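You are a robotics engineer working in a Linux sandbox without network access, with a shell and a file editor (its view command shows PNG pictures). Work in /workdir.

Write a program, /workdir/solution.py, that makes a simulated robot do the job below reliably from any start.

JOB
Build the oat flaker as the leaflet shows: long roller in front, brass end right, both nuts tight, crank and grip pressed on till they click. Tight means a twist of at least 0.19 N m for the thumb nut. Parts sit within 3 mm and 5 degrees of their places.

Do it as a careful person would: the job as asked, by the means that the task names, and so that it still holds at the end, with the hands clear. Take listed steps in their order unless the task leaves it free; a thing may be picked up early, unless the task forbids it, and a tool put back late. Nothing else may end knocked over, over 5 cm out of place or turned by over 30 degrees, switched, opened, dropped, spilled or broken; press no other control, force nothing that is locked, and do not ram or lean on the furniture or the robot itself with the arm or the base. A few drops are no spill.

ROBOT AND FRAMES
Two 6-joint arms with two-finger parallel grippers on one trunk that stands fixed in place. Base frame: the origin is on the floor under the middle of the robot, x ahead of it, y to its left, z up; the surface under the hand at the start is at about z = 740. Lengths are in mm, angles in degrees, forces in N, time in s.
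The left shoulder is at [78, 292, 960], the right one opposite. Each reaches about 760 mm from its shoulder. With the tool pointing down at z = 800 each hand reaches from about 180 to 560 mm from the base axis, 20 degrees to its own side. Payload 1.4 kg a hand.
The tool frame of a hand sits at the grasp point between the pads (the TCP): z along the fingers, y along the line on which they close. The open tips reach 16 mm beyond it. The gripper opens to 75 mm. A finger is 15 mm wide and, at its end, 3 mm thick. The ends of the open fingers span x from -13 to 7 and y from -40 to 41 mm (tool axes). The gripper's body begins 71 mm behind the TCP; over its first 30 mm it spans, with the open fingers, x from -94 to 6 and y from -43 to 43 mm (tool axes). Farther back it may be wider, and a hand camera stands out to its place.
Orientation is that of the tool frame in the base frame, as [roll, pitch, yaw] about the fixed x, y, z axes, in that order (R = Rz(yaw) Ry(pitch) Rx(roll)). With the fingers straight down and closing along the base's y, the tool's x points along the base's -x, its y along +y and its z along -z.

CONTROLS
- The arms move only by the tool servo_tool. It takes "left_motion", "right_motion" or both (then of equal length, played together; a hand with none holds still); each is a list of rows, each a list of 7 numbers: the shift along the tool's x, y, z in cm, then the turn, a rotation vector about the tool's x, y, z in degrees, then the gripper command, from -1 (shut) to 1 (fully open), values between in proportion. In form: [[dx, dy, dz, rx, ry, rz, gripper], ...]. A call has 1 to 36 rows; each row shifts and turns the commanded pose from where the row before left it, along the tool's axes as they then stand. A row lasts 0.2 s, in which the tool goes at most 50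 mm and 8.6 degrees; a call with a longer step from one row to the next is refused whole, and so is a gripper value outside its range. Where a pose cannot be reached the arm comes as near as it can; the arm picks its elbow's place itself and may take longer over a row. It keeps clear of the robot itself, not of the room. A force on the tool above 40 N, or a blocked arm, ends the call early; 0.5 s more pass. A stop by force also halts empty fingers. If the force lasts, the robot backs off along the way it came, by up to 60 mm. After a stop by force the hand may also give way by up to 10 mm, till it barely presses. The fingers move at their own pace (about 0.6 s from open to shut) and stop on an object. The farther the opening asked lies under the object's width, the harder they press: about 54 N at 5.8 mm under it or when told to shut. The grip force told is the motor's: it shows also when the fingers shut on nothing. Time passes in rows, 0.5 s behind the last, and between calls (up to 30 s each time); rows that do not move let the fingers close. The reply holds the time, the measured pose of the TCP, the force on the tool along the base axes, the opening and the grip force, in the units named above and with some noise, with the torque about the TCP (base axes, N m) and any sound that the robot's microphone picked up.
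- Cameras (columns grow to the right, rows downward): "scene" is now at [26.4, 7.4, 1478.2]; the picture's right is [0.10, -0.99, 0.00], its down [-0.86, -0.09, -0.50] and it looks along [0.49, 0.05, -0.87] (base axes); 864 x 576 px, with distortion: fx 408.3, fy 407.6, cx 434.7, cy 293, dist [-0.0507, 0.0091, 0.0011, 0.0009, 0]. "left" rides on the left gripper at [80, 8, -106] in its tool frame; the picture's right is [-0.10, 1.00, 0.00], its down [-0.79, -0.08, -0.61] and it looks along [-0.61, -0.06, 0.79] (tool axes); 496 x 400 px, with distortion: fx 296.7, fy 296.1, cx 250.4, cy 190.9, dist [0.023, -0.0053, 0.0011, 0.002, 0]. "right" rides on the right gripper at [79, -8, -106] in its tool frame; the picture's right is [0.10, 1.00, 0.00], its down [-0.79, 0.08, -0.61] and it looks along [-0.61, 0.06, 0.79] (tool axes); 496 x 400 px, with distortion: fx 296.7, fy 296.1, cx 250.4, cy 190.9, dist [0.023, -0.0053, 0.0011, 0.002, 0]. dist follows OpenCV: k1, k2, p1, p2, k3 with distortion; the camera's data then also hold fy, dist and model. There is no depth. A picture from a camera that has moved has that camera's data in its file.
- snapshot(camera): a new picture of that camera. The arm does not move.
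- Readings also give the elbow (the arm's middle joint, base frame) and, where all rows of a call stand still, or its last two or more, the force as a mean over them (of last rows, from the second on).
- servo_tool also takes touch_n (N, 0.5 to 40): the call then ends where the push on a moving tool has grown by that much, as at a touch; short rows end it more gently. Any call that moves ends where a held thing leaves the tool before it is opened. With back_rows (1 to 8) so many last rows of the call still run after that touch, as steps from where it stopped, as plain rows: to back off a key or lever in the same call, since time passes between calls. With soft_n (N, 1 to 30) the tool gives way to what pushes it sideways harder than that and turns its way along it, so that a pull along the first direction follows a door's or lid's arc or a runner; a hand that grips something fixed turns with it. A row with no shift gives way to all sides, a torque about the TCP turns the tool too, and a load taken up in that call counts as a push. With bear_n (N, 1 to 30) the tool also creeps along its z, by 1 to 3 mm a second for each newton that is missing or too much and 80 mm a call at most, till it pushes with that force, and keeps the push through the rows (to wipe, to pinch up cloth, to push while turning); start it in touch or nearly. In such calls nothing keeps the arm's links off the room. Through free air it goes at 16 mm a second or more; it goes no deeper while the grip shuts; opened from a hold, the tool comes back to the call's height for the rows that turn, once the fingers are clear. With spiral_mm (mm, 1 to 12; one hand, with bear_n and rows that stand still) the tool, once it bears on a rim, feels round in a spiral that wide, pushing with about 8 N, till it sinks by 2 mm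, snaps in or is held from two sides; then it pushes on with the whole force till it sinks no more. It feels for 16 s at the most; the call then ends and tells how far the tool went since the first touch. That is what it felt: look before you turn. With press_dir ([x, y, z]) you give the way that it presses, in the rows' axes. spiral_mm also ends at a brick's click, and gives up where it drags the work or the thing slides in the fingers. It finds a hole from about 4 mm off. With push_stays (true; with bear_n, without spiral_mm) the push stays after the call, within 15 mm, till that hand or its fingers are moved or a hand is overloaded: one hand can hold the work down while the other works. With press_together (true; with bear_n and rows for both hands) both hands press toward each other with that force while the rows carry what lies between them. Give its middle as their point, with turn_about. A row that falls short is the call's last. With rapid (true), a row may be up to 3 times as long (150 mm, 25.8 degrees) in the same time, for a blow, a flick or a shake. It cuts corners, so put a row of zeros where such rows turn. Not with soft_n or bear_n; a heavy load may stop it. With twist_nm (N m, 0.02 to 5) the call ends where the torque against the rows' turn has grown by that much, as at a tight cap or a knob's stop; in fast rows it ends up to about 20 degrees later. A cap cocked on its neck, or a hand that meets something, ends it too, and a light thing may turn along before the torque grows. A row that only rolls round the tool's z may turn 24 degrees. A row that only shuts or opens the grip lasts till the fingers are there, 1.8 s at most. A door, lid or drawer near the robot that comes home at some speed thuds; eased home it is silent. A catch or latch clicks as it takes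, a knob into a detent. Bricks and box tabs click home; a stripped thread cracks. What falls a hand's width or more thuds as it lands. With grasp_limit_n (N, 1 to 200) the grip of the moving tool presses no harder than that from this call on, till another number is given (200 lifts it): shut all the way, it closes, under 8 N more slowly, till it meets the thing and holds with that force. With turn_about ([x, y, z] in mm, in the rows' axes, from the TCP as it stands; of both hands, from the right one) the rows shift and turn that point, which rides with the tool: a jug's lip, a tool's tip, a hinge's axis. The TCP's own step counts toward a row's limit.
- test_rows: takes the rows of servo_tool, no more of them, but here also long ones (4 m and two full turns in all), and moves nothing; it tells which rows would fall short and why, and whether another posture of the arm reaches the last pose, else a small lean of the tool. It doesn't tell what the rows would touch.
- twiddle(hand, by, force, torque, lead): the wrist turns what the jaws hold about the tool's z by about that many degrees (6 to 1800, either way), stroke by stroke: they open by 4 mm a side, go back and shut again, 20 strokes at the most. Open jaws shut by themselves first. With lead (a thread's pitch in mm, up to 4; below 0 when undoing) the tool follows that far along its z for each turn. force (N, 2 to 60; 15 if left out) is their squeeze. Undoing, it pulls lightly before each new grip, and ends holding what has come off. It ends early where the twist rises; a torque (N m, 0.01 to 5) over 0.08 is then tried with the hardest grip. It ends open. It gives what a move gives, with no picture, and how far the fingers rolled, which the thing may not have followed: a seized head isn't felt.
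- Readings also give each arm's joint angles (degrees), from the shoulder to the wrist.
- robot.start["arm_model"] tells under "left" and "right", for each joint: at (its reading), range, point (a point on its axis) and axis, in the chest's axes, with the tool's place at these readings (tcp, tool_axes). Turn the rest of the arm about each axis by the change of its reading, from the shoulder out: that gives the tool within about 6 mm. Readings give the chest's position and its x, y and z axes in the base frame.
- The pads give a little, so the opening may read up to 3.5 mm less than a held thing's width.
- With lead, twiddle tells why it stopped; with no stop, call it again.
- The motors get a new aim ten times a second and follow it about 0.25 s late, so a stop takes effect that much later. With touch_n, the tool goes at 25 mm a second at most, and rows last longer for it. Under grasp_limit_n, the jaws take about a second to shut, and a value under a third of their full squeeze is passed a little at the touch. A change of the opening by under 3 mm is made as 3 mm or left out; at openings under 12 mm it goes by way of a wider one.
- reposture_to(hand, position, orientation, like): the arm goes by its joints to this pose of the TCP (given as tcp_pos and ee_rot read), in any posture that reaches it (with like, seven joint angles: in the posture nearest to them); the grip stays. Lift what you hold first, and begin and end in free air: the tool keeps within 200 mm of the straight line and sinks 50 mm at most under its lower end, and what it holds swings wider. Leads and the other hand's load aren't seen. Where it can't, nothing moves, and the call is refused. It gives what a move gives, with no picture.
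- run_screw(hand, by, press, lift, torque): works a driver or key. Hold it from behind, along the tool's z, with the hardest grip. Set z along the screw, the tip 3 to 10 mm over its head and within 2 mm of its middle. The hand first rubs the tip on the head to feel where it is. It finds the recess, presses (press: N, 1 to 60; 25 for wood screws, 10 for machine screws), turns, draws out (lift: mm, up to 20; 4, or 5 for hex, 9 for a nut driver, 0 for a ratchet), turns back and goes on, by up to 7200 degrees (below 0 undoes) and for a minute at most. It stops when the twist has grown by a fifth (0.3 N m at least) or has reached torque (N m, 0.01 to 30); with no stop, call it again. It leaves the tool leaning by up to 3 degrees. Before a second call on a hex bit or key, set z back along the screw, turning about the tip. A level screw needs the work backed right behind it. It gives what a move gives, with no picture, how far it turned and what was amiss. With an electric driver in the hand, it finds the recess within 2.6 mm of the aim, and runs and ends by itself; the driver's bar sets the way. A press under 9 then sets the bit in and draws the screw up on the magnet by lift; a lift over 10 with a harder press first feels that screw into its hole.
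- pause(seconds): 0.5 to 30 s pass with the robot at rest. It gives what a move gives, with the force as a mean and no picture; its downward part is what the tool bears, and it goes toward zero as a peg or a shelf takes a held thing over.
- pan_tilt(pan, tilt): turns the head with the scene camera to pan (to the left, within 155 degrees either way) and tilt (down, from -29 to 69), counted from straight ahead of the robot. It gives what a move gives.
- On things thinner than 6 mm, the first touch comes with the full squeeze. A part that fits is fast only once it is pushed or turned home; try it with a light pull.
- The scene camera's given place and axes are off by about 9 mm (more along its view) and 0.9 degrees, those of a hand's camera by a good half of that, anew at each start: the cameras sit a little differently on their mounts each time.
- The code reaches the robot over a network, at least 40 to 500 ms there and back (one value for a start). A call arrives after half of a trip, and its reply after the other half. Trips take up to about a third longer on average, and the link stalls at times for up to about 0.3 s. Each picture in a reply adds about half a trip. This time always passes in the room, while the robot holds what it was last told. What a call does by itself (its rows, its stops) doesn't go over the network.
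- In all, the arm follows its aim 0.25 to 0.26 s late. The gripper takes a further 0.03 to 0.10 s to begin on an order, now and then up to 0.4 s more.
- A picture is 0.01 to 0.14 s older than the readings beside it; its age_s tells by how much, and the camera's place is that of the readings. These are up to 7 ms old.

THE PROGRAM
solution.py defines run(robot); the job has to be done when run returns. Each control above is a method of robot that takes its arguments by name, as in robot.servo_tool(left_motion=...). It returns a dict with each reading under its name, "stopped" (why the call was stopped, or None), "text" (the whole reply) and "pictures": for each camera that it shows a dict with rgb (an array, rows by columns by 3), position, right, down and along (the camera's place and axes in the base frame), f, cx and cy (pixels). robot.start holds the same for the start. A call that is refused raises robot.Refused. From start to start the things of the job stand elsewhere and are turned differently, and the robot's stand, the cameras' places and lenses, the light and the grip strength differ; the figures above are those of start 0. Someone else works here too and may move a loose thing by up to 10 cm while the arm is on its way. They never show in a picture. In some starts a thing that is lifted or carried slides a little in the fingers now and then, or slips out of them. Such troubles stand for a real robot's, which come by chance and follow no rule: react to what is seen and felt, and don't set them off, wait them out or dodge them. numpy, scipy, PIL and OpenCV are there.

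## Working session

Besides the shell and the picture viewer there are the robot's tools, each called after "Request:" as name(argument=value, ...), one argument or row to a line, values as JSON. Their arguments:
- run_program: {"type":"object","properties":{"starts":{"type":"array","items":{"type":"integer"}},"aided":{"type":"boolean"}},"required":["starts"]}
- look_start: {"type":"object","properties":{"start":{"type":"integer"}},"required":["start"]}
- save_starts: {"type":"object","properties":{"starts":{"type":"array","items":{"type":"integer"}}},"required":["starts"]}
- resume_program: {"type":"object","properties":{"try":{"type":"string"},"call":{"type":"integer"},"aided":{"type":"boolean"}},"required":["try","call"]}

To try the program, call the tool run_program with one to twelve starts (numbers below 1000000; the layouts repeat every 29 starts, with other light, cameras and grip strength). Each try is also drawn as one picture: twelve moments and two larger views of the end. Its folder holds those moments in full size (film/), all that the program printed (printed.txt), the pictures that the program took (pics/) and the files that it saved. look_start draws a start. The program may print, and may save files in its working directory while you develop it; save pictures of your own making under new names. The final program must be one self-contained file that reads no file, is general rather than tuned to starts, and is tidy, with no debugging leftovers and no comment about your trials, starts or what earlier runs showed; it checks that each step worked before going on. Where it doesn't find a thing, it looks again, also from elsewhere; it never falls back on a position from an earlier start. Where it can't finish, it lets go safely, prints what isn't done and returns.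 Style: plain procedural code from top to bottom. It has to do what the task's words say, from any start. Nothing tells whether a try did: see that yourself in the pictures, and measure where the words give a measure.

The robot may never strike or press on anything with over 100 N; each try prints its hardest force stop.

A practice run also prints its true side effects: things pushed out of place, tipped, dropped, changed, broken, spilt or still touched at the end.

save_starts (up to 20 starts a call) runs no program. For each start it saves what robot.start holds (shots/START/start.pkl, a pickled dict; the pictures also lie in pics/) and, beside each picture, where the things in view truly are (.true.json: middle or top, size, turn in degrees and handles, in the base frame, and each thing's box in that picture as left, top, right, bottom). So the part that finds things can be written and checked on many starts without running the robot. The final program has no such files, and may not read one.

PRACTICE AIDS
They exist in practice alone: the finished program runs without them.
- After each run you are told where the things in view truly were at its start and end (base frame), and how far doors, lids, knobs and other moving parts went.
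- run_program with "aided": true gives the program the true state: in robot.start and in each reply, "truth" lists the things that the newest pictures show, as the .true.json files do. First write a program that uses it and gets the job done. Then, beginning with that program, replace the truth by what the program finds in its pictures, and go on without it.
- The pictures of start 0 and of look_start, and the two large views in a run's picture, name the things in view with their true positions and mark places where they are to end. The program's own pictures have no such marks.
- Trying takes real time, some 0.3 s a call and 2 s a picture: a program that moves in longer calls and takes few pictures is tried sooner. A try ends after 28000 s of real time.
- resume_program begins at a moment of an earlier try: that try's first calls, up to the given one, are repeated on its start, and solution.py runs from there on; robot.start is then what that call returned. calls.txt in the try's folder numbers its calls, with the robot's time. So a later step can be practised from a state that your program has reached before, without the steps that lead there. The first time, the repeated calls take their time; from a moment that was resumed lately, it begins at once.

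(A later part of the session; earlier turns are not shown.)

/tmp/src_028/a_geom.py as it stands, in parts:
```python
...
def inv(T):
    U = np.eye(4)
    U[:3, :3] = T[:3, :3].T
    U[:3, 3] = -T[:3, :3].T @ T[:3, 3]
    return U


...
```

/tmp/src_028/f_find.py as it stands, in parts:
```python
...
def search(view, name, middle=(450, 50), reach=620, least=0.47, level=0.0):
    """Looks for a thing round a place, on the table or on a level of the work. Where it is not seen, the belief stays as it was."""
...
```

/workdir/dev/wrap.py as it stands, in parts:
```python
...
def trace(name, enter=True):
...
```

```bash
cd /workdir; for r in 023_start85 023_start61 025_start121 026_start165 026_start172 025_start143 023_start82 022_start32; do echo == $r; awk '/STEP 14/,/DONE 14/' runs/$r/log.txt | grep -E " take |set_down |MISHAP|search crank|let_go|press_home " | cut -c1-150; done
```

```text
== 023_start85
1253  3062   take box [right g475 open20 cost0.2 way[-12.   0.  43.]] [ 0.  0. 25.]
1263  3086   set_down box [right g475 open20 cost0.5 way[-10.   6.  43.]]
1271  3105    take crank [right g807 open38 cost0.3 way[ -2. -11.  44.]] [ 0.  0. 25.]
1280  3125    set_down crank [right g807 open38 cost0.7 way[ -0. -12.  43.]]
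1287  3138   take crank [right g822 open38 cost0.3 way[ 0. 22. 39.]] [ 0.  0. 25.]
1308  3185  let_go <crank>
1312  3191 press_home crank 15.4
== 023_start61
 758  2025   take box [right g350 open20 cost0.5 way[ -1. -22.  39.]] [ 0.  0. 25.]
 766  2045   set_down box [right g350 open20 cost0.8 way[-19. -11.  39.]]
 774  2065   take crank [right g267 open26 cost0.3 way[ 3. -9. 44.]] [ 0.  0. 25.]
 790  2105  let_go <crank>
 798  2119 MISHAP the crank is not to be seen on its shaft
 800  2125  search crank [397. -82. 811.] 135 -> q0.79 c0.92 m0.79  
 802  2130    search crank [ 369. -136.  754.] 35 -> q0.70 c0.82 m0.69  
 802  2130   take crank [right g1059 open30 cost0.7 way[12.  1. 43.]] [ 0.  0. 25.]
 826  2187  let_go <crank>
 834  2204 MISHAP the crank is not to be seen on its shaft
 836  2211  search crank [382. -84. 815.] 135 -> q0.82 c0.88 m0.82  
 838  2216    search crank [ 484. -142.  754.] 35 -> q0.68 c0.81 m0.68  
 838  2216   take crank [right g862 open38 cost0.5 way[  3. -22.  39.]] [ 0.  0. 25.]
 859  2269  let_go <crank>
 863  2279 press_home crank 15.4
== 025_start121
 769  1871   take box [right g355 open20 cost0.2 way[-11.   3.  43.]] [ 0.  0. 25.]
 779  1893   set_down box [right g355 open20 cost0.6 way[ -6. -10.  43.]]
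 787  1909   take crank [right g512 open26 cost0.9 way[-1.  2. 45.]] [ 0.  0. 25.]
 811  1956  let_go <crank>
 819  1968 MISHAP the crank is not to be seen on its shaft
 821  1974  search crank [402. -58. 842.] 135 -> q0.66 c0.69 m0.66  
 823  1979    search crank [ 336. -180.  749.] 35 -> q0.73 c0.88 m0.73  
 823  1979   take crank [right g862 open38 cost0.7 way[  4. -22.  39.]] [ 0.  0. 25.]
 846  2029  let_go <crank>
 850  2039 press_home crank 15.4
== 026_start165
 774  1918   take lid [right g1436 open38 cost0.2 way[-11.   4.  43.]] [ 0.  0. 25.]
 784  1938   set_down lid [right g1436 open38 cost0.6 way[-8. -8. 43.]]
 792  1955   take grip [right g177 open37 cost0.2 way[ -6. -10.  44.]] [ 0.  0. 25.]
 801  1972   set_down grip [right g177 open37 cost0.5 way[ -6. -10.  43.]]
 808  1984   take crank [right g267 open26 cost0.4 way[-8. -6. 44.]] [ 0.  0. 25.]
 826  2018  let_go <crank>
 834  2032 MISHAP the crank is not to be seen on its shaft
 836  2038  search crank [415. -59. 842.] 135 -> q0.84 c0.88 m0.84  
 838  2043    search crank [ 413. -111.  754.] 35 -> q0.69 c0.86 m0.69  
 838  2043    take crank [right g807 open38 cost0.2 way[-10.  -5.  43.]] [ 0.  0. 25.]
 847  2061    set_down crank [right g807 open38 cost0.8 way[ 0. 12. 43.]]
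 855  2079   take crank [right g862 open38 cost0.5 way[  0. -23.  39.]] [ 0.  0. 25.]
 879  2133  let_go <crank>
 883  2145 press_home crank 15.4
== 026_start172
 725  1850   take box [right g475 open20 cost0.2 way[-12.   0.  43.]] [ 0.  0. 25.]
 734  1869   set_down box [right g475 open20 cost0.5 way[-10.  -6.  43.]]
 741  1884   take lid [right g2036 open38 cost0.2 way[-12.  -1.  43.]] [ 0.  0. 25.]
 751  1904   set_down lid [right g2036 open38 cost0.5 way[-10.  -6.  43.]]
 759  1919    take crank [right g1052 open30 cost0.5 way[-0.  0. 45.]] [ 0.  0. 25.]
 767  1935    set_down crank [right g1052 open30 cost1.4 way[ 0.  0. 45.]]
 774  1952   take crank [right g862 open38 cost0.4 way[-11. -20.  39.]] [ 0.  0. 25.]
 794  2001  let_go <crank>
 798  2013 press_home crank 15.4
== 025_start143
 787  1956   take box [right g475 open20 cost0.2 way[-12.   0.  43.]] [ 0.  0. 25.]
 796  1974   set_down box [right g475 open20 cost0.5 way[-10.  -6.  43.]]
 803  1988    take crank [right g807 open38 cost0.3 way[ -2. -11.  43.]] [ 0.  0. 25.]
 811  2005    set_down crank [right g807 open38 cost1.2 way[ -0. -12.  43.]]
 819  2023   take crank [right g1103 open30 cost0.7 way[ 0. 22. 39.]] [ 0.  0. 25.]
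 844  2083  let_go <crank>
 849  2097 press_home crank 15.4
== 023_start82
 677  1784   take box [right g1195 open20 cost0.3 way[-11.  -2.  43.]] [ 0.  0. 25.]
 686  1805   set_down box [right g1195 open20 cost0.5 way[-12.   0.  43.]]
 693  1823   take crank [left g503 open26 cost0.2 way[ 0. -0. 45.]] [ 0.  0. 25.]
 714  1876  let_go <crank>
 722  1889 MISHAP the crank is not to be seen on its shaft
 725  1901  search crank [419. -11. 839.] 135 -> q0.79 c0.89 m0.79  
 727  1907    search crank [306.  -4. 749.] 35 -> q0.73 c0.72 m0.73  
 727  1907    take crank [right g109 open31 cost1.4 way[ 21. -22.  33.]] [ 0.  0. 25.]
 735  1928    set_down crank [right g109 open31 cost3.9 way[-43.  10.  11.]]
 743  1948   take crank [right g1103 open30 cost0.6 way[-14.  18.  39.]] [ 0.  0. 25.]
 769  2018  let_go <crank>
 774  2032 press_home crank 15.4
== 022_start32
 781  1901   take box [right g1675 open20 cost0.3 way[-12.   1.  43.]] [ 0.  0. 25.]
 790  1919   set_down box [right g1675 open20 cost0.6 way[ -6. -10.  43.]]
 798  1936   take crank [right g267 open26 cost0.3 way[ 3. -9. 44.]] [ 0.  0. 25.]
 819  1980  let_go <crank>
 827  1995 MISHAP the crank is not to be seen on its shaft
 829  2001  search crank [394. -58. 810.] 135 -> q0.74 c0.89 m0.74  
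 831  2006    search crank [431. -99. 754.] 35 -> q0.80 c0.81 m0.80  
 831  2006   take crank [right g857 open38 cost1.7 way[-32.  -3.  32.]] [ 0.  0. 25.]
 851  2049  let_go <crank>
 859  2066 MISHAP the crank is not to be seen on its shaft
 861  2071  search crank [394. -57. 810.] 135 -> q0.84 c0.88 m0.84  
 863  2076    search crank [ 418. -125.  754.] 35 -> q0.73 c0.84 m0.73  
 863  2076   take crank [right g862 open38 cost0.4 way[-14. -17.  39.]] [ 0.  0. 25.]
 885  2122  let_go <crank>
 893  2139 MISHAP the crank is not to be seen on its shaft
 895  2145  search crank [386. -58. 811.] 135 -> q0.70 c0.87 m0.70  
 897  2150    search crank [463. -76. 754.] 35 -> q0.68 c0.75 m0.68  
 897  2150    take crank [right g1053 open30 cost0.6 way[ 0. -0. 45.]] [ 0.  0. 25.]
 908  2176    set_down crank [right g1053 open30 cost0.9 way[-0. -0. 45.]]
 916  2192   take crank [right g822 open38 cost0.4 way[ 0. 23. 39.]] [ 0.  0. 25.]
 938  2236  let_go <crank>
 946  2249 MISHAP the crank is not to be seen on its shaft
 948  2255  search crank [394. -58. 810.] 135 -> q0.83 c0.87 m0.83  
 950  2259    search crank [ 380. -152.  749.] 35 -> q0.68 c0.84 m0.68  
 950  2259   take crank [right g267 open26 cost0.2 way[-8. -4. 44.]] [ 0.  0. 25.]
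 966  2289  let_go <crank>
 974  2304 MISHAP the crank is not to be seen on its shaft
 976  2309  search crank [394. -59. 810.] 135 -> q0.75 c0.93 m0.75  
 978  2315    search crank [431. -81. 749.] 35 -> q0.66 c0.84 m0.66  
 978  2315    take crank [right g998 open30 cost0.5 way[ 4. -1. 45.]] [ 0.  0. 25.]
 992  2350    take crank [left g840 open38 cost0.4 way[-30.  34.   2.]] [0. 0. 0.] [right g998 open30 cost0.5 way[-23. -36.  13.]]
1014  2402  let_go <crank>
1022  2417 MISHAP the crank is not to be seen on its shaft
1025  2428  search crank [424. -60. 840.] 135 -> q0.81 c0.86 m0.81  
1027  2433   take grip [right g145 open37 cost0.3 way[-11.  -0.  44.]] [ 0.  0. 25.]
1046  2472  let_go <grip>
1054  2483 MISHAP the crank is not to be seen on its shaft
1056  2488  search crank [ 397. -387.  807.] 135 ->   
1056  2488  search crank ->   
1058  2492   search crank [ 397. -387.  740.] 200 0.5 ->   
1058  2492   search crank [411.  40. 815.] 95 0.6 137.9 ->   
1061  2499   search crank [411.  40. 740.] 200 0.5 ->   
1061  2499   search crank [411.  40. 815.] 95 0.6 137.9 ->   
1064  2505   search crank [ 330. -380.  740.] 200 0.5 ->   
1064  2505   search crank [411.  40. 815.] 95 0.6 137.9 ->   
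1066  2508   search crank [ 330. -130.  740.] 200 0.5 ->   
1066  2508   search crank [411.  40. 815.] 95 0.6 137.9 ->   
1069  2516   search crank [330. 120. 740.] 200 0.5 ->   
1069  2516   search crank [411.  40. 815.] 95 0.6 137.9 ->   
1071  2519   search crank [330. 340. 740.] 200 0.5 ->   
1071  2519   search crank [411.  40. 815.] 95 0.6 137.9 ->   
1073  2521   search crank [330. 540. 740.] 200 0.5 ->   
1073  2521   search crank [411.  40. 815.] 95 0.6 137.9 ->   
1076  2527   search crank [ 560. -380.  740.] 200 0.5 ->   
1076  2527   search crank [411.  40. 815.] 95 0.6 137.9 ->   
1078  2530   search crank [ 560. -130.  740.] 200 0.5 ->   
1078  2530   search crank [411.  40. 815.] 95 0.6 137.9 ->   
1081  2538   search crank [560. 120. 740.] 200 0.5 ->   
1081  2538   search crank [411.  40. 815.] 95 0.6 137.9 ->   
1083  2541   search crank [560. 340. 740.] 200 0.5 ->   
1083  2541   search crank [411.  40. 815.] 95 0.6 137.9 ->   
1085  2543   search crank [560. 540. 740.] 200 0.5 ->   
1085  2543   search crank [411.  40. 815.] 95 0.6 137.9 ->   
1088  2550   search crank [ 397. -387.  740.] 200 0.5 ->   
1088  2550   search crank [411.  40. 815.] 95 0.6 137.9 ->   
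1090  2553   search crank [411.  40. 740.] 200 0.5 ->   
1090  2553   search crank [411.  40. 815.] 95 0.6 137.9 ->   
1092  2558   search crank [ 330. -380.  740.] 200 0.5 ->   
1092  2558   search crank [411.  40. 815.] 95 0.6 137.9 ->   
1094  2561   search crank [ 330. -130.  740.] 200 0.5 ->   
1094  2561   search crank [411.  40. 815.] 95 0.6 137.9 ->   
1097  2569   search crank [330. 120. 740.] 200 0.5 ->   
1097  2569   search crank [411.  40. 815.] 95 0.6 137.9 ->   
1099  2572   search crank [330. 340. 740.] 200 0.5 ->   
1099  2572   search crank [411.  40. 815.] 95 0.6 137.9 ->   
1101  2575   search crank [330. 540. 740.] 200 0.5 ->   
1101  2575   search crank [411.  40. 815.] 95 0.6 137.9 ->   
1104  2581   search crank [ 560. -380.  740.] 200 0.5 ->   
1104  2581   search crank [411.  40. 815.] 95 0.6 137.9 ->   
1106  2584   search crank [ 560. -130.  740.] 200 0.5 ->   
1106  2584   search crank [411.  40. 815.] 95 0.6 137.9 ->   
1109  2592   search crank [560. 120. 740.] 200 0.5 ->   
1109  2592   search crank [411.  40. 815.] 95 0.6 137.9 ->   
1111  2596   search crank [560. 340. 740.] 200 0.5 ->   
1111  2596   search crank [411.  40. 815.] 95 0.6 137.9 ->   
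1113  2599   search crank [560. 540. 740.] 200 0.5 ->   
1113  2599   search crank [411.  40. 815.] 95 0.6 137.9 ->   
1116  2606   search crank [ 397. -387.  740.] 200 0.5 ->   
1116  2606   search crank [411.  40. 815.] 95 0.6 137.9 ->   
1119  2614   search crank [411.  40. 740.] 200 0.5 ->   
1119  2614   search crank [411.  40. 815.] 95 0.6 137.9 ->   
1122  2622   search crank [ 330. -380.  740.] 200 0.5 ->   
1122  2622   search crank [411.  40. 815.] 95 0.6 137.9 ->   
1124  2625   search crank [ 330. -130.  740.] 200 0.5 ->   
1124  2625   search crank [411.  40. 815.] 95 0.6 137.9 ->   
1127  2634   search crank [330. 120. 740.] 200 0.5 ->   
1127  2634   search crank [411.  40. 815.] 95 0.6 137.9 ->   
1129  2636   search crank [330. 340. 740.] 200 0.5 ->   
1129  2636   search crank [411.  40. 815.] 95 0.6 137.9 ->   
1131  2639   search crank [330. 540. 740.] 200 0.5 ->   
1131  2639   search crank [411.  40. 815.] 95 0.6 137.9 ->   
1134  2645   search crank [ 560. -380.  740.] 200 0.5 ->   
1134  2645   search crank [411.  40. 815.] 95 0.6 137.9 ->   
1136  2648   search crank [ 560. -130.  740.] 200 0.5 ->   
1136  2648   search crank [411.  40. 815.] 95 0.6 137.9 ->   
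1139  2657   search crank [560. 120. 740.] 200 0.5 ->   
1139  2657   search crank [411.  40. 815.] 95 0.6 137.9 ->   
1141  2660   search crank [560. 340. 740.] 200 0.5 ->   
1141  2660   search crank [411.  40. 815.] 95 0.6 137.9 ->   
1143  2662   search crank [560. 540. 740.] 200 0.5 ->   
1143  2662   search crank [411.  40. 815.] 95 0.6 137.9 ->   
1149  2672 MISHAP the crank is not to be seen on its shaft
1152  2680  search crank [ 394. -365.  806.] 135 ->   
1152  2680  search crank ->   
1154  2684   search crank [ 394. -365.  740.] 200 0.5 ->   
1154  2684   search crank [411.  39. 815.] 95 0.6 137.9 ->   
1157  2691   search crank [411.  39. 740.] 200 0.5 ->   
1157  2691   search crank [411.  40. 815.] 95 0.6 137.9 ->   
1160  2697   search crank [ 330. -380.  740.] 200 0.5 ->   
1160  2697   search crank [411.  40. 815.] 95 0.6 137.9 ->   
1162  2700   search crank [ 330. -130.  740.] 200 0.5 ->   
1162  2700   search crank [411.  40. 815.] 95 0.6 137.9 ->   
1165  2708   search crank [330. 120. 740.] 200 0.5 ->   
1165  2708   search crank [411.  40. 815.] 95 0.6 137.9 ->   
1167  2710   search crank [330. 340. 740.] 200 0.5 ->   
1167  2710   search crank [411.  39. 815.] 95 0.6 137.9 ->   
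1169  2713   search crank [330. 540. 740.] 200 0.5 ->   
1169  2713   search crank [411.  39. 815.] 95 0.6 137.9 ->   
1172  2718   search crank [ 560. -380.  740.] 200 0.5 ->   
1172  2718   search crank [411.  39. 815.] 95 0.6 137.9 ->   
1174  2721   search crank [ 560. -130.  740.] 200 0.5 ->   
1174  2721   search crank [411.  39. 815.] 95 0.6 137.9 ->   
1177  2730   search crank [560. 120. 740.] 200 0.5 ->   
1177  2730   search crank [411.  39. 815.] 95 0.6 137.9 ->   
1179  2732   search crank [560. 340. 740.] 200 0.5 ->   
1179  2732   search crank [411.  39. 815.] 95 0.6 137.9 ->   
1181  2735   search crank [560. 540. 740.] 200 0.5 ->   
1181  2735   search crank [411.  39. 815.] 95 0.6 137.9 ->   
1184  2741   search crank [ 394. -365.  740.] 200 0.5 ->   
1184  2741   search crank [411.  39. 815.] 95 0.6 137.9 ->   
1186  2745   search crank [411.  39. 740.] 200 0.5 ->   
1186  2745   search crank [411.  40. 815.] 95 0.6 137.9 ->   
1188  2749   search crank [ 330. -380.  740.] 200 0.5 ->   
1188  2749   search crank [411.  40. 815.] 95 0.6 137.9 ->   
1190  2752   search crank [ 330. -130.  740.] 200 0.5 ->   
1190  2752   search crank [411.  40. 815.] 95 0.6 137.9 ->   
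1193  2760   search crank [330. 120. 740.] 200 0.5 ->   
1193  2760   search crank [411.  40. 815.] 95 0.6 137.9 ->   
1195  2763   search crank [330. 340. 740.] 200 0.5 ->   
1195  2763   search crank [411.  40. 815.] 95 0.6 137.9 ->   
1197  2766   search crank [330. 540. 740.] 200 0.5 ->   
1197  2766   search crank [411.  40. 815.] 95 0.6 137.9 ->   
1200  2772   search crank [ 560. -380.  740.] 200 0.5 ->   
1200  2772   search crank [411.  40. 815.] 95 0.6 137.9 ->   
1202  2775   search crank [ 560. -130.  740.] 200 0.5 ->   
1202  2775   search crank [411.  40. 815.] 95 0.6 137.9 ->   
1205  2784   search crank [560. 120. 740.] 200 0.5 ->   
1205  2784   search crank [411.  40. 815.] 95 0.6 137.9 ->   
1207  2787   search crank [560. 340. 740.] 200 0.5 ->   
1207  2787   search crank [411.  40. 815.] 95 0.6 137.9 ->   
1209  2790   search crank [560. 540. 740.] 200 0.5 ->   
1209  2790   search crank [411.  40. 815.] 95 0.6 137.9 ->   
1212  2797   search crank [ 394. -365.  740.] 200 0.5 ->   
1212  2797   search crank [411.  40. 815.] 95 0.6 137.9 ->   
1215  2805   search crank [411.  40. 740.] 200 0.5 ->   
1215  2805   search crank [411.  40. 815.] 95 0.6 137.9 ->   
< truncated lines 249-402 >
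...0. -380.  740.] 200 0.5 ->   
1418  3213   search crank [411.  40. 815.] 95 0.6 137.9 ->   
1420  3216   search crank [ 330. -130.  740.] 200 0.5 ->   
1420  3216   search crank [411.  40. 815.] 95 0.6 137.9 ->   
1423  3225   search crank [330. 120. 740.] 200 0.5 ->   
1423  3225   search crank [411.  40. 815.] 95 0.6 137.9 ->   
1425  3228   search crank [330. 340. 740.] 200 0.5 ->   
1425  3228   search crank [411.  40. 815.] 95 0.6 137.9 ->   
1427  3231   search crank [330. 540. 740.] 200 0.5 ->   
1427  3231   search crank [411.  40. 815.] 95 0.6 137.9 ->   
1430  3236   search crank [ 560. -380.  740.] 200 0.5 ->   
1430  3236   search crank [411.  40. 815.] 95 0.6 137.9 ->   
1432  3239   search crank [ 560. -130.  740.] 200 0.5 ->   
1432  3239   search crank [411.  40. 815.] 95 0.6 137.9 ->   
1435  3249   search crank [560. 120. 740.] 200 0.5 ->   
1435  3249   search crank [411.  40. 815.] 95 0.6 137.9 ->   
1437  3251   search crank [560. 340. 740.] 200 0.5 ->   
1437  3251   search crank [411.  40. 815.] 95 0.6 137.9 ->   
1439  3254   search crank [560. 540. 740.] 200 0.5 ->   
1439  3254   search crank [411.  40. 815.] 95 0.6 137.9 ->   
1445  3264 MISHAP the crank is not to be seen on its shaft
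1448  3272  search crank [ 394. -361.  806.] 135 ->   
1448  3272  search crank ->   
1450  3276   search crank [ 394. -361.  740.] 200 0.5 ->   
1450  3276   search crank [412.  39. 815.] 95 0.6 137.9 ->   
1453  3283   search crank [412.  39. 740.] 200 0.5 ->   
1453  3283   search crank [412.  39. 815.] 95 0.6 137.9 ->   
1456  3289   search crank [ 330. -380.  740.] 200 0.5 ->   
1456  3289   search crank [412.  39. 815.] 95 0.6 137.9 ->   
1458  3292   search crank [ 330. -130.  740.] 200 0.5 ->   
1458  3292   search crank [412.  39. 815.] 95 0.6 137.9 ->   
1461  3300   search crank [330. 120. 740.] 200 0.5 ->   
1461  3300   search crank [412.  39. 815.] 95 0.6 137.9 ->   
1463  3303   search crank [330. 340. 740.] 200 0.5 ->   
1463  3303   search crank [412.  39. 815.] 95 0.6 137.9 ->   
1465  3306   search crank [330. 540. 740.] 200 0.5 ->   
1465  3306   search crank [412.  39. 815.] 95 0.6 137.9 ->   
1468  3311   search crank [ 560. -380.  740.] 200 0.5 ->   
1468  3311   search crank [412.  39. 815.] 95 0.6 137.9 ->   
1470  3314   search crank [ 560. -130.  740.] 200 0.5 ->   
1470  3314   search crank [412.  39. 815.] 95 0.6 137.9 ->   
1473  3322   search crank [560. 120. 740.] 200 0.5 ->   
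1473  3322   search crank [412.  39. 815.] 95 0.6 137.9 ->   
1475  3325   search crank [560. 340. 740.] 200 0.5 ->   
1475  3325   search crank [412.  39. 815.] 95 0.6 137.9 ->   
1477  3328   search crank [560. 540. 740.] 200 0.5 ->   
1477  3328   search crank [412.  39. 815.] 95 0.6 137.9 ->   
1480  3334   search crank [ 394. -361.  740.] 200 0.5 ->   
1480  3334   search crank [412.  39. 815.] 95 0.6 137.9 ->   
1482  3337   search crank [412.  39. 740.] 200 0.5 ->   
1482  3337   search crank [411.  40. 815.] 95 0.6 137.9 ->   
1484  3342   search crank [ 330. -380.  740.] 200 0.5 ->   
1484  3342   search crank [411.  40. 815.] 95 0.6 137.9 ->   
1486  3345   search crank [ 330. -130.  740.] 200 0.5 ->   
1486  3345   search crank [411.  40. 815.] 95 0.6 137.9 ->   
1489  3354   search crank [330. 120. 740.] 200 0.5 ->   
1489  3354   search crank [411.  39. 815.] 95 0.6 137.9 ->   
1491  3356   search crank [330. 340. 740.] 200 0.5 ->   
1491  3356   search crank [411.  39. 815.] 95 0.6 137.9 ->   
1493  3359   search crank [330. 540. 740.] 200 0.5 ->   
1493  3359   search crank [411.  39. 815.] 95 0.6 137.9 ->   
1496  3365   search crank [ 560. -380.  740.] 200 0.5 ->   
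1496  3365   search crank [411.  39. 815.] 95 0.6 137.9 ->   
1498  3368   search crank [ 560. -130.  740.] 200 0.5 ->   
1498  3368   search crank [411.  39. 815.] 95 0.6 137.9 ->   
1501  3377   search crank [560. 120. 740.] 200 0.5 ->   
1501  3377   search crank [411.  39. 815.] 95 0.6 137.9 ->   
1503  3380   search crank [560. 340. 740.] 200 0.5 ->   
1503  3380   search crank [411.  40. 815.] 95 0.6 137.9 ->   
1505  3383   search crank [560. 540. 740.] 200 0.5 ->   
1505  3383   search crank [411.  40. 815.] 95 0.6 137.9 ->   
1508  3390   search crank [ 394. -361.  740.] 200 0.5 ->   
1508  3390   search crank [411.  40. 815.] 95 0.6 137.9 ->   
1511  3398   search crank [411.  40. 740.] 200 0.5 ->   
1511  3398   search crank [411.  40. 815.] 95 0.6 137.9 ->   
1514  3406   search crank [ 330. -380.  740.] 200 0.5 ->   
1514  3406   search crank [411.  40. 815.] 95 0.6 137.9 ->   
1516  3409   search crank [ 330. -130.  740.] 200 0.5 ->   
1516  3409   search crank [411.  40. 815.] 95 0.6 137.9 ->   
1519  3418   search crank [330. 120. 740.] 200 0.5 ->   
1519  3418   search crank [411.  40. 815.] 95 0.6 137.9 ->   
1521  3421   search crank [330. 340. 740.] 200 0.5 ->   
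1521  3421   search crank [411.  40. 815.] 95 0.6 137.9 ->   
1523  3424   search crank [330. 540. 740.] 200 0.5 ->   
1523  3424   search crank [411.  40. 815.] 95 0.6 137.9 ->   
1526  3430   search crank [ 560. -380.  740.] 200 0.5 ->   
1526  3430   search crank [411.  40. 815.] 95 0.6 137.9 ->   
1528  3433   search crank [ 560. -130.  740.] 200 0.5 ->   
1528  3433   search crank [411.  40. 815.] 95 0.6 137.9 ->   
1531  3442   search crank [560. 120. 740.] 200 0.5 ->   
1531  3442   search crank [411.  40. 815.] 95 0.6 137.9 ->   
1533  3445   search crank [560. 340. 740.] 200 0.5 ->   
1533  3445   search crank [411.  40. 815.] 95 0.6 137.9 ->   
1535  3447   search crank [560. 540. 740.] 200 0.5 ->   
1535  3447   search crank [411.  40. 815.] 95 0.6 137.9 ->   
1535  3447  take hopper [right g351 open19 cost0.5 way[-17.  15.  39.]] [ 0.  0. 25.]
1554  3490 let_go <hopper>
1559  3499  search crank [ 394. -361.  806.] 135 ->   
1559  3499  search crank ->   
1561  3503   search crank [ 394. -361.  740.] 200 0.5 ->   
1561  3503   search crank [410.  40. 815.] 95 0.6 137.9 ->   
1564  3511   search crank [410.  40. 740.] 200 0.5 ->   
1564  3511   search crank [411.  39. 815.] 95 0.6 137.9 ->   
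1567  3519   search crank [ 330. -380.  740.] 200 0.5 ->   
1567  3519   search crank [411.  39. 815.] 95 0.6 137.9 ->   
1569  3522   search crank [ 330. -130.  740.] 200 0.5 ->   
1569  3522   search crank [411.  39. 815.] 95 0.6 137.9 ->   
1572  3530   search crank [330. 120. 740.] 200 0.5 ->   
1572  3530   search crank [411.  40. 815.] 95 0.6 137.9 ->   
1574  3533   search crank [330. 340. 740.] 200 0.5 ->   
1574  3533   search crank [411.  40. 815.] 95 0.6 137.9 ->   
1576  3536   search crank [330. 540. 740.] 200 0.5 ->   
1576  3536   search crank [411.  40. 815.] 95 0.6 137.9 ->   
1579  3541   search crank [ 560. -380.  740.] 200 0.5 ->   
1579  3541   search crank [411.  40. 815.] 95 0.6 137.9 ->   
1581  3544   search crank [ 560. -130.  740.] 200 0.5 ->   
1581  3544   search crank [411.  40. 815.] 95 0.6 137.9 ->   
1584  3553   search crank [560. 120. 740.] 200 0.5 ->   
1584  3553   search crank [411.  40. 815.] 95 0.6 137.9 ->   
1586  3556   search crank [560. 340. 740.] 200 0.5 ->   
1586  3556   search crank [411.  40. 815.] 95 0.6 137.9 ->   
1588  3558   search crank [560. 540. 740.] 200 0.5 ->   
1588  3558   search crank [411.  40. 815.] 95 0.6 137.9 ->   
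1591  3564   search crank [ 394. -361.  740.] 200 0.5 ->   
1591  3564   search crank [411.  40. 815.] 95 0.6 137.9 ->   
1593  3568   search crank [411.  40. 740.] 200 0.5 ->   
1593  3568   search crank [411.  40. 815.] 95 0.6 137.9 ->   
1595  3572   search crank [ 330. -380.  740.] 200 0.5 ->   
1595  3572   search crank [411.  40. 815.] 95 0.6 137.9 ->   
1597  3575   search crank [ 330. -130.  740.] 200 0.5 ->   
1597  3575   search crank [411.  40. 815.] 95 0.6 137.9 ->   
1600  3584   search crank [330. 120. 740.] 200 0.5 ->   
1600  3584   search crank [411.  40. 815.] 95 0.6 137.9 ->   
1602  3592   search crank [330. 340. 740.] 200 0.5 ->   
1602  3592   search crank [411.  40. 815.] 95 0.6 137.9 ->   
1604  3594   search crank [330. 540. 740.] 200 0.5 ->   
1604  3594   search crank [411.  40. 815.] 95 0.6 137.9 ->   
1607  3601   search crank [ 560. -380.  740.] 200 0.5 ->   
1607  3601   search crank [411.  40. 815.] 95 0.6 137.9 ->   
1609  3603   search crank [ 560. -130.  740.] 200 0.5 ->   
1609  3603   search crank [411.  40. 815.] 95 0.6 137.9 ->   
1612  3612   search crank [560. 120. 740.] 200 0.5 ->   
1612  3612   search crank [411.  40. 815.] 95 0.6 137.9 ->   
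1614  3616   search crank [560. 340. 740.] 200 0.5 ->   
1614  3616   search crank [411.  40. 815.] 95 0.6 137.9 ->   
1616  3618   search crank [560. 540. 740.] 200 0.5 ->   
1616  3618   search crank [411.  40. 815.] 95 0.6 137.9 ->   
1619  3625   search crank [ 394. -361.  740.] 200 0.5 ->   
1619  3625   search crank [411.  40. 815.] 95 0.6 137.9 ->   
1622  3633   search crank [411.  40. 740.] 200 0.5 ->   
1622  3633   search crank [411.  40. 815.] 95 0.6 137.9 ->   
1625  3641   search crank [ 330. -380.  740.] 200 0.5 ->   
1625  3641   search crank [411.  40. 815.] 95 0.6 137.9 ->   
1627  3644   search crank [ 330. -130.  740.] 200 0.5 ->   
1627  3644   search crank [411.  40. 815.] 95 0.6 137.9 ->   
1630  3653   search crank [330. 120. 740.] 200 0.5 ->   
1630  3653   search crank [411.  40. 815.] 95 0.6 137.9 ->   
1632  3656   search crank [330. 340. 740.] 200 0.5 ->   
1632  3656   search crank [411.  40. 815.] 95 0.6 137.9 ->   
1634  3659   search crank [330. 540. 740.] 200 0.5 ->   
1634  3659   search crank [411.  40. 815.] 95 0.6 137.9 ->   
1637  3664   search crank [ 560. -380.  740.] 200 0.5 ->   
1637  3664   search crank [411.  40. 815.] 95 0.6 137.9 ->   
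1639  3667   search crank [ 560. -130.  740.] 200 0.5 ->   
1639  3667   search crank [411.  40. 815.] 95 0.6 137.9 ->   
1642  3676   search crank [560. 120. 740.] 200 0.5 ->   
1642  3676   search crank [411.  40. 815.] 95 0.6 137.9 ->   
1644  3679   search crank [560. 340. 740.] 200 0.5 ->   
1644  3679   search crank [411.  40. 815.] 95 0.6 137.9 ->   
1646  3682   search crank [560. 540. 740.] 200 0.5 ->   
1646  3682   search crank [411.  40. 815.] 95 0.6 137.9 ->   
1646  3682  take lid [right g2271 open38 cost0.3 way[-22.   7.  39.]] [ 0.  0. 25.]
1671  3734 let_go <lid>
1676  3743  search crank [ 394. -361.  806.] 135 ->   
1676  3743  search crank ->   
1678  3746   search crank [ 394. -361.  740.] 200 0.5 ->   
1678  3746   search crank [411.  40. 815.] 95 0.6 137.9 ->   
1681  3755   search crank [411.  40. 740.] 200 0.5 ->   
1681  3755   search crank [411.  40. 815.] 95 0.6 137.9 ->   
1684  3762   search crank [ 330. -380.  740.] 200 0.5 ->   
1684  3762   search crank [411.  40. 815.] 95 0.6 137.9 ->   
1686  3765   search crank [ 330. -130.  740.] 200 0.5 ->   
1686  3765   search crank [411.  40. 815.] 95 0.6 137.9 ->   
1689  3774   search crank [330. 120. 740.] 200 0.5 ->   
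1689  3774   search crank [411.  40. 815.] 95 0.6 137.9 ->   
1691  3777   search crank [330. 340. 740.] 200 0.5 ->   
1691  3777   search crank [411.  40. 815.] 95 0.6 137.9 ->   
1693  3780   search crank [330. 540. 740.] 200 0.5 ->   
1693  3780   search crank [411.  40. 815.] 95 0.6 137.9 ->   
1696  3785   search crank [ 560. -380.  740.] 200 0.5 ->   
1696  3785   search crank [411.  40. 815.] 95 0.6 137.9 ->   
1698  3788   search crank [ 560. -130.  740.] 200 0.5 ->   
1698  3788   search crank [411.  40. 815.] 95 0.6 137.9 ->   
1701  3796   search crank [560. 120. 740.] 200 0.5 ->   
1701  3796   search crank [411.  40. 815.] 95 0.6 137.9 ->   
1703  3799   search crank [560. 340. 740.] 200 0.5 ->   
1703  3799   search crank [411.  40. 815.] 95 0.6 137.9 ->   
1705  3802   search crank [560. 540. 740.] 200 0.5 ->   
1705  3802   search crank [411.  40. 815.] 95 0.6 137.9 ->   
1708  3808   search crank [ 394. -361.  740.] 200 0.5 ->   
1708  3808   search crank [411.  40. 815.] 95 0.6 137.9 ->   
1710  3811   search crank [411.  40. 740.] 200 0.5 ->   
1710  3811   search crank [411.  40. 815.] 95 0.6 137.9 ->   
1712  3815   search crank [ 330. -380.  740.] 200 0.5 ->   
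1712  3815   search crank [411.  40. 815.] 95 0.6 137.9 ->   
1714  3818   search crank [ 330. -130.  740.] 200 0.5 ->   
1714  3818   search crank [411.  40. 815.] 95 0.6 137.9 ->   
1717  3827   search crank [330. 120. 740.] 200 0.5 ->   
1717  3827   search crank [411.  40. 815.] 95 0.6 137.9 ->   
1719  3834   search crank [330. 340. 740.] 200 0.5 ->   
1719  3834   search crank [411.  40. 815.] 95 0.6 137.9 ->   
1721  3836   search crank [330. 540. 740.] 200 0.5 ->   
1721  3836   search crank [411.  40. 815.] 95 0.6 137.9 ->   
1724  3843   search crank [ 560. -380.  740.] 200 0.5 ->   
1724  3843   search crank [411.  40. 815.] 95 0.6 137.9 ->   
1726  3846   search crank [ 560. -130.  740.] 200 0.5 ->   
1726  3846   search crank [411.  40. 815.] 95 0.6 137.9 ->   
1729  3854   search crank [560. 120. 740.] 200 0.5 ->   
1729  3854   search crank [411.  40. 815.] 95 0.6 137.9 ->   
1731  3858   search crank [560. 340. 740.] 200 0.5 ->   
1731  3858   search crank [411.  40. 815.] 95 0.6 137.9 ->   
1733  3860   search crank [560. 540. 740.] 200 0.5 ->   
1733  3860   search crank [411.  40. 815.] 95 0.6 137.9 ->   
1736  3867   search crank [ 394. -361.  740.] 200 0.5 ->   
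1736  3867   search crank [411.  40. 815.] 95 0.6 137.9 ->   
1739  3875   search crank [411.  40. 740.] 200 0.5 ->   
1739  3875   search crank [411.  40. 815.] 95 0.6 137.9 ->   
1742  3883   search crank [ 330. -380.  740.] 200 0.5 ->   
1742  3883   search crank [411.  40. 815.] 95 0.6 137.9 ->   
1744  3886   search crank [ 330. -130.  740.] 200 0.5 ->   
1744  3886   search crank [411.  40. 815.] 95 0.6 137.9 ->   
1747  3895   search crank [330. 120. 740.] 200 0.5 ->   
1747  3895   search crank [411.  40. 815.] 95 0.6 137.9 ->   
1749  3898   search crank [330. 340. 740.] 200 0.5 ->   
1749  3898   search crank [411.  40. 815.] 95 0.6 137.9 ->   
1751  3901   search crank [330. 540. 740.] 200 0.5 ->   
1751  3901   search crank [411.  40. 815.] 95 0.6 137.9 ->   
1754  3907   search crank [ 560. -380.  740.] 200 0.5 ->   
1754  3907   search crank [411.  40. 815.] 95 0.6 137.9 ->   
1756  3910   search crank [ 560. -130.  740.] 200 0.5 ->   
1756  3910   search crank [411.  40. 815.] 95 0.6 137.9 ->   
1759  3919   search crank [560. 120. 740.] 200 0.5 ->   
1759  3919   search crank [411.  40. 815.] 95 0.6 137.9 ->   
1761  3921   search crank [560. 340. 740.] 200 0.5 ->   
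1761  3921   search crank [411.  40. 815.] 95 0.6 137.9 ->   
1763  3924   search crank [560. 540. 740.] 200 0.5 ->   
1763  3924   search crank [411.  40. 815.] 95 0.6 137.9 ->   
1763  3924    take box [right g470 open20 cost0.3 way[-19.  11.  39.]] [ 0.  0. 25.]
1774  3948    set_down box [right g470 open20 cost0.5 way[-19. -11.  39.]]
1781  3962   take box [right g1792 open20 cost0.4 way[-11.  20.  39.]] [ 0.  0. 25.]
1825  4064  let_go <box>
```

```bash
cd /workdir; export OMP_NUM_THREADS=1 OPENBLAS_NUM_THREADS=1; cat > dev/swing.py <<'E'
import numpy as np, itertools, sys
from scipy.spatial.transform import Rotation as Ro
rng=np.random.default_rng(0); P=rng.uniform((0,-11,-71),(28,11,11),(400000,3))
hub=(P[:,0]<15.4)&(np.hypot(P[:,1],P[:,2])<11)&~((P[:,0]<12)&(np.hypot(P[:,1],P[:,2])<4.2)); arm=(P[:,0]<9.65)&(abs(P[:,1])<7.25)&(P[:,2]<-7); pin=(P[:,0]>9.65)&(np.hypot(P[:,1],P[:,2]+62.7)<3.7)
def body(k):
    w=(hub|arm)+k*pin; w=w/w.sum(); c=w@P; Q=P-c; S=(Q*w[:,None]).T@Q; return c,np.trace(S)*np.eye(3)-S
A=(90,75,60,45,30); K=(1,6.5); Cs=(0.3,0.6,1.0); Sh=(0,2,4)
cases=list(itertools.product(K,Cs,Sh,A)); B={k:body(k) for k in K}; print({k:B[k][0].round(1) for k in K})
com=np.array([B[c[0]][0] for c in cases]); I=np.array([B[c[0]][1] for c in cases]); Ii=np.linalg.inv(I); gap=np.array([c[1]/2 for c in cases]); sh=np.array([c[2] for c in cases],float)
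R=Ro.from_euler('x',[[c[3]] for c in cases],degrees=True).as_matrix(); mv=lambda M,v:np.einsum('nij,nj->ni',M,v); mt=lambda M,v:np.einsum('nji,nj->ni',M,v)
def cr(a,b): return a[:,[1,2,0]]*b[:,[2,0,1]]-a[:,[2,0,1]]*b[:,[1,2,0]]
x=mv(R,com); x[:,0]+=sh; v=0*x; w=0*x; dt=1e-4; k=4e5; d=250; mu=float(sys.argv[1]); E=np.array([12.,0,0]); off=np.full(len(x),np.nan); half=None
for s in range(int(3/dt)):
    o=x-mv(R,com); a=R[:,:,0]; W=mv(R,w); F=np.tile([0,0,-9810.],(len(x),1)); M=0*F; on=o[:,0]<12
    e1=o*(0,1,1); r=E-o; e2=-(r-(r*a).sum(1)[:,None]*a)
    for e,c in ((e1,o*(1,0,0)),(e2,E+0*o)):
        L=np.linalg.norm(e,axis=1)+1e-12; n=-e/L[:,None]; p=c+3.9*n-x; u=v+cr(W,p); un=(u*n).sum(1); N=np.maximum(k*(L-gap)-d*un,0)*(L>gap)*on
        ut=u-un[:,None]*n; f=N[:,None]*n-ut*np.minimum(mu*N/(np.linalg.norm(ut,axis=1)+1e-9),1200)[:,None]; F+=f; M+=cr(p,f)
    f=a*(np.maximum(-k*o[:,0]-d*(v+cr(W,o-x))[:,0],0)*(o[:,0]<0))[:,None]; F+=f; M+=cr(E-x,f)
    v+=dt*F*on[:,None]; w+=dt*mv(Ii,mt(R,M)-cr(w,mv(I,w))); v*=on[:,None]; w*=on[:,None]; x+=dt*v; R=R@Ro.from_rotvec(w*dt).as_matrix()
    off[np.isnan(off)&~on]=s*dt
    if s==5000: half=o[:,0].copy()
for i in range(0,len(cases),5): print(cases[i][:3],' '.join('%d:%s(%.1f)'%(cases[j][3],'%4.1f'%o[j,0] if np.isnan(off[j]) else 'OFF@%.1f'%off[j],half[j]) for j in range(i,i+5)))
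E
(python3 dev/swing.py 0.55 > /tmp/s1.txt & python3 dev/swing.py 0.25 > /tmp/s2.txt; wait); cat /tmp/s1.txt /tmp/s2.txt
```

```text
{1: array([  6.7,  -0. , -27.3]), 6.5: array([  9.5,  -0. , -35.4])}
(1, 0.3, 0) 90: 0.1(0.1) 75: 0.1(0.0) 60: 0.1(0.1) 45: 0.1(0.1) 30: 0.0(0.0)
(1, 0.3, 2) 90: 1.9(2.0) 75: 2.0(2.0) 60: 2.1(2.1) 45: 2.0(2.0) 30: 2.0(2.0)
(1, 0.3, 4) 90: 4.1(4.0) 75: 3.9(4.0) 60: 4.0(4.0) 45: 3.9(3.9) 30: 4.0(4.0)
(1, 0.6, 0) 90: 0.2(0.2) 75: 0.1(0.1) 60: 0.2(0.1) 45: 0.1(0.0) 30: 0.1(0.1)
(1, 0.6, 2) 90: 2.0(1.9) 75: 2.1(2.1) 60: 2.1(2.0) 45: 2.0(2.0) 30: 2.0(2.1)
(1, 0.6, 4) 90: 4.8(4.0) 75: 4.8(4.2) 60: 5.6(4.0) 45: 4.2(4.0) 30: 4.2(4.0)
(1, 1.0, 0) 90: 0.0(0.3) 75: 0.1(0.1) 60: 0.0(0.0) 45: 0.1(0.1) 30: 0.1(0.1)
(1, 1.0, 2) 90: 1.8(2.0) 75: 2.1(2.0) 60: 1.9(1.9) 45: 2.2(2.1) 30: 2.1(2.1)
(1, 1.0, 4) 90: 9.9(4.3) 75: 5.4(4.3) 60: 4.8(4.0) 45: 4.8(4.0) 30: 4.4(4.0)
(6.5, 0.3, 0) 90: 0.0(0.2) 75: 0.0(0.2) 60: 0.0(0.2) 45: 0.0(0.1) 30: 0.0(0.0)
(6.5, 0.3, 2) 90: 2.9(2.4) 75: 2.9(2.3) 60: 2.5(2.3) 45: 2.2(2.1) 30: 2.1(2.0)
(6.5, 0.3, 4) 90: 6.7(4.9) 75: 5.8(4.8) 60: 5.3(4.4) 45: 5.5(4.8) 30: 4.8(4.4)
(6.5, 0.6, 0) 90: 0.0(0.2) 75: 0.0(0.2) 60: 0.0(0.2) 45: 0.0(0.1) 30: 0.0(-0.0)
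(6.5, 0.6, 2) 90: 7.0(3.3) 75: 4.8(2.4) 60: 1.8(2.1) 45: 1.7(2.0) 30: 1.7(1.9)
(6.5, 0.6, 4) 90:10.3(6.9) 75: 9.4(6.3) 60: 7.9(5.7) 45: 6.3(5.0) 30: 5.1(4.3)
(6.5, 1.0, 0) 90: 0.0(0.3) 75: 0.0(0.3) 60: 0.0(0.3) 45: 0.0(0.1) 30: 0.0(-0.0)
(6.5, 1.0, 2) 90: 6.8(2.9) 75: 1.7(2.4) 60: 1.6(2.0) 45: 1.6(1.9) 30: 1.5(1.7)
(6.5, 1.0, 4) 90:OFF@1.5(5.4) 75: 8.2(4.8) 60: 5.7(4.6) 45: 4.1(4.3) 30: 4.2(4.1)
{1: array([  6.7,  -0. , -27.3]), 6.5: array([  9.5,  -0. , -35.4])}
(1, 0.3, 0) 90: 0.1(0.0) 75: 0.0(0.0) 60: 0.0(0.0) 45: 0.0(0.0) 30: 0.0(0.0)
(1, 0.3, 2) 90: 2.2(2.1) 75: 2.1(2.0) 60: 2.1(2.0) 45: 2.1(2.1) 30: 2.0(2.0)
(1, 0.3, 4) 90: 5.5(4.1) 75: 4.6(4.1) 60: 4.3(4.1) 45: 4.2(4.1) 30: 4.1(4.1)
(1, 0.6, 0) 90: 0.2(0.1) 75: 0.1(0.0) 60: 0.0(0.0) 45: 0.0(0.0) 30: 0.0(0.0)
(1, 0.6, 2) 90: 2.4(2.1) 75: 2.3(2.0) 60: 2.0(2.0) 45: 2.2(2.1) 30: 2.0(2.0)
(1, 0.6, 4) 90: 7.6(4.2) 75: 5.7(4.2) 60: 5.1(4.2) 45: 4.2(4.1) 30: 4.3(4.2)
(1, 1.0, 0) 90: 0.1(0.1) 75: 0.1(0.1) 60: 0.0(0.0) 45: 0.0(0.0) 30: 0.0(0.1)
(1, 1.0, 2) 90: 2.5(2.1) 75: 2.4(2.2) 60: 1.9(2.0) 45: 2.0(2.0) 30: 1.9(2.0)
(1, 1.0, 4) 90:OFF@1.5(4.4) 75:11.9(4.2) 60: 7.9(4.3) 45: 5.1(4.2) 30: 4.4(4.2)
(6.5, 0.3, 0) 90: 0.7(0.4) 75: 0.4(0.3) 60: 0.1(0.2) 45: 0.0(0.1) 30: 0.0(0.0)
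(6.5, 0.3, 2) 90:OFF@1.2(4.4) 75:OFF@1.8(3.5) 60: 7.6(2.8) 45: 3.4(2.3) 30: 2.3(2.1)
(6.5, 0.3, 4) 90:OFF@0.7(8.4) 75:OFF@0.9(7.1) 60:OFF@1.2(6.2) 45:OFF@3.0(5.4) 30: 6.6(4.8)
(6.5, 0.6, 0) 90: 1.3(0.5) 75: 0.3(0.4) 60:-0.0(0.3) 45: 0.0(0.1) 30: 0.0(0.0)
(6.5, 0.6, 2) 90:OFF@0.9(5.0) 75:OFF@1.1(3.8) 60:OFF@1.9(2.9) 45: 3.7(2.4) 30: 2.0(2.1)
(6.5, 0.6, 4) 90:OFF@0.5(12.0) 75:OFF@0.5(10.5) 60:OFF@0.7(7.3) 45:OFF@1.0(6.0) 30: 9.4(5.0)
(6.5, 1.0, 0) 90: 6.1(0.9) 75: 1.1(0.6) 60: 0.0(0.4) 45: 0.0(0.2) 30: 0.0(0.1)
(6.5, 1.0, 2) 90:OFF@0.9(4.7) 75:OFF@1.1(3.8) 60:OFF@2.1(2.8) 45: 3.3(2.5) 30: 1.8(2.1)
(6.5, 1.0, 4) 90:OFF@0.4(12.0) 75:OFF@0.5(12.0) 60:OFF@0.6(8.6) 45:OFF@0.8(6.5) 30:11.5(5.1)
```

```bash
cd /workdir; python3 - <<'E'
import glob,re
for f in sorted(glob.glob('runs/02[3-6]_*/log.txt')):
    L=open(f).read().split('\n')
    for i,l in enumerate(L):
        if l.strip().endswith('let_go <crank>'):
            num=lambda s,k:[float(x) for x in re.search(k+r' \[(.*?)\]',s).group(1).split()]
            ld=[x for x in L[i-25:i] if 'lead <crank>' in x][-1]; ins=L[i-1]
            rest=[]
            for x in L[i:i+400]:
                if 'MISHAP' in x or 'DONE' in x: break
                rest.append(x)
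            sw=[x for x in rest if 'SWING' in x]; pr=[x for x in rest if 'PRESS' in x]
            print(f[5:8]+f[14:-8].rjust(4),'stir' if '*' in ld else '    ','%4.1f F%3.0f ->%4.1f'%(num(ld,'off')[0],num(ld,'F')[1],num(ins,'off')[0]),'|',' '.join('%.1f/%.1f'%(num(s,'SWING')[0],num(s,'long')[0]) for s in sw) or 'FELL',pr and pr[-1].split()[3],end='\n')
E
```

```text
023  61 stir -1.9 F  3 ->-0.7 | FELL []
023  61      -0.7 F -2 ->-0.2 | FELL []
023  61       0.8 F -1 -> 1.4 | 86.4/89.0 84.2/89.2 19
023  62       1.4 F -0 -> 2.7 | 86.2/88.0 84.0/87.7 22
023  65 stir  1.6 F -6 -> 2.4 | 85.6/88.7 82.8/88.1 25
023  66       2.4 F -2 -> 2.3 | 86.8/88.8 84.8/88.4 16
023  68       0.8 F -3 -> 0.9 | 85.7/87.0 83.7/87.0 16
023  69 stir  1.9 F  0 -> 4.5 | 86.4/89.2 83.3/88.4 19
023  72      -0.7 F  1 ->-0.9 | 86.3/85.8 84.3/85.8 16
023  73 stir  0.6 F  3 -> 3.2 | 85.5/88.6 83.7/88.3 22
023  74       0.8 F -2 -> 1.9 | 88.3/88.3 84.2/87.8 19
023  77       0.3 F -3 -> 0.9 | 85.9/87.6 84.2/87.4 19
023  82 stir -0.1 F -3 -> 1.1 | FELL []
023  82       1.9 F -4 -> 3.0 | 86.5/89.6 83.6/89.2 19
023  85      -0.9 F -1 ->-0.5 | 86.7/86.1 84.2/86.1 16
024 107       0.2 F -2 -> 0.4 | 87.2/87.6 84.2/87.8 22
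024 108       1.2 F -1 -> 2.4 | 86.4/88.1 84.3/87.9 22
024 109      -0.2 F -2 -> 0.1 | 85.9/87.2 84.3/86.7 19
024 110       1.1 F -2 -> 3.0 | 87.4/89.3 84.2/88.8 19
024 112      -0.6 F -2 -> 0.1 | 85.4/84.9 84.2/86.7 22
024 113       0.6 F  1 -> 1.1 | 86.4/87.1 84.1/86.9 19
024  87 stir  0.7 F  1 -> 2.5 | 85.9/88.2 83.6/87.9 16
024  88 stir -1.0 F  2 -> 1.2 | 86.0/87.9 83.0/88.1 19
024  93      -0.0 F -1 -> 0.6 | 86.8/86.4 84.2/86.2 19
024  96       0.4 F -1 -> 0.9 | 88.0/87.5 84.5/86.9 19
024  98       0.7 F -0 -> 1.1 | 85.6/87.0 83.6/87.1 22
024  99       1.2 F -0 -> 2.6 | 86.7/88.2 84.7/88.2 19
025 118 stir  1.2 F -1 -> 2.9 | 85.0/87.7 82.7/87.5 22
025 121       2.9 F -3 -> 4.1 | FELL []
025 121      -0.4 F -3 -> 0.0 | 85.7/87.8 83.9/87.6 16
025 123       0.7 F  0 -> 1.4 | 87.4/88.3 84.2/87.9 25
025 129       1.2 F -4 -> 2.2 | 86.3/88.4 84.2/88.2 19
025 131       0.5 F  2 -> 1.2 | 89.0/88.0 84.7/87.5 19
025 134       1.1 F  3 -> 2.0 | 88.0/88.0 84.0/87.3 19
025 138 stir  1.3 F  2 -> 4.4 | 86.4/89.1 83.6/88.8 19
025 139 stir -0.4 F -7 -> 1.8 | 86.2/87.3 83.5/87.1 19
025 143      -0.8 F -1 ->-0.7 | 90.5/88.5 84.9/84.6 22
025 144 stir -3.8 F  1 ->-2.2 | 86.2/85.8 84.7/85.7 19
026 145       0.8 F -1 -> 2.2 | 85.3/87.2 83.4/87.0 19
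026 148 stir  1.8 F -1 -> 3.4 | 86.0/88.2 83.7/87.8 16
026 150       0.8 F  0 -> 2.6 | 85.5/87.9 83.4/87.8 19
026 152 stir  1.4 F -4 -> 3.2 | 85.7/88.1 83.5/87.8 22
026 153      -0.0 F -1 -> 1.7 | 87.5/88.2 84.3/88.0 19
026 155       0.7 F -1 -> 2.4 | 90.2/88.6 85.0/84.6 22
026 156 stir  0.9 F -3 -> 3.5 | 86.2/88.3 83.4/88.1 16
026 157 stir  0.7 F  1 -> 3.3 | 85.6/88.1 83.4/87.6 19
026 162 stir -2.2 F -4 ->-0.2 | 87.3/85.8 84.2/85.8 22
026 165       1.5 F  1 -> 2.5 | FELL []
026 165      -0.3 F -0 -> 2.0 | 86.9/88.3 84.7/88.5 19
026 168 stir  1.2 F -7 -> 3.0 | 87.0/88.9 83.8/88.6 19
026 172      -0.1 F -2 -> 2.0 | 86.2/88.1 84.4/88.0 19
```

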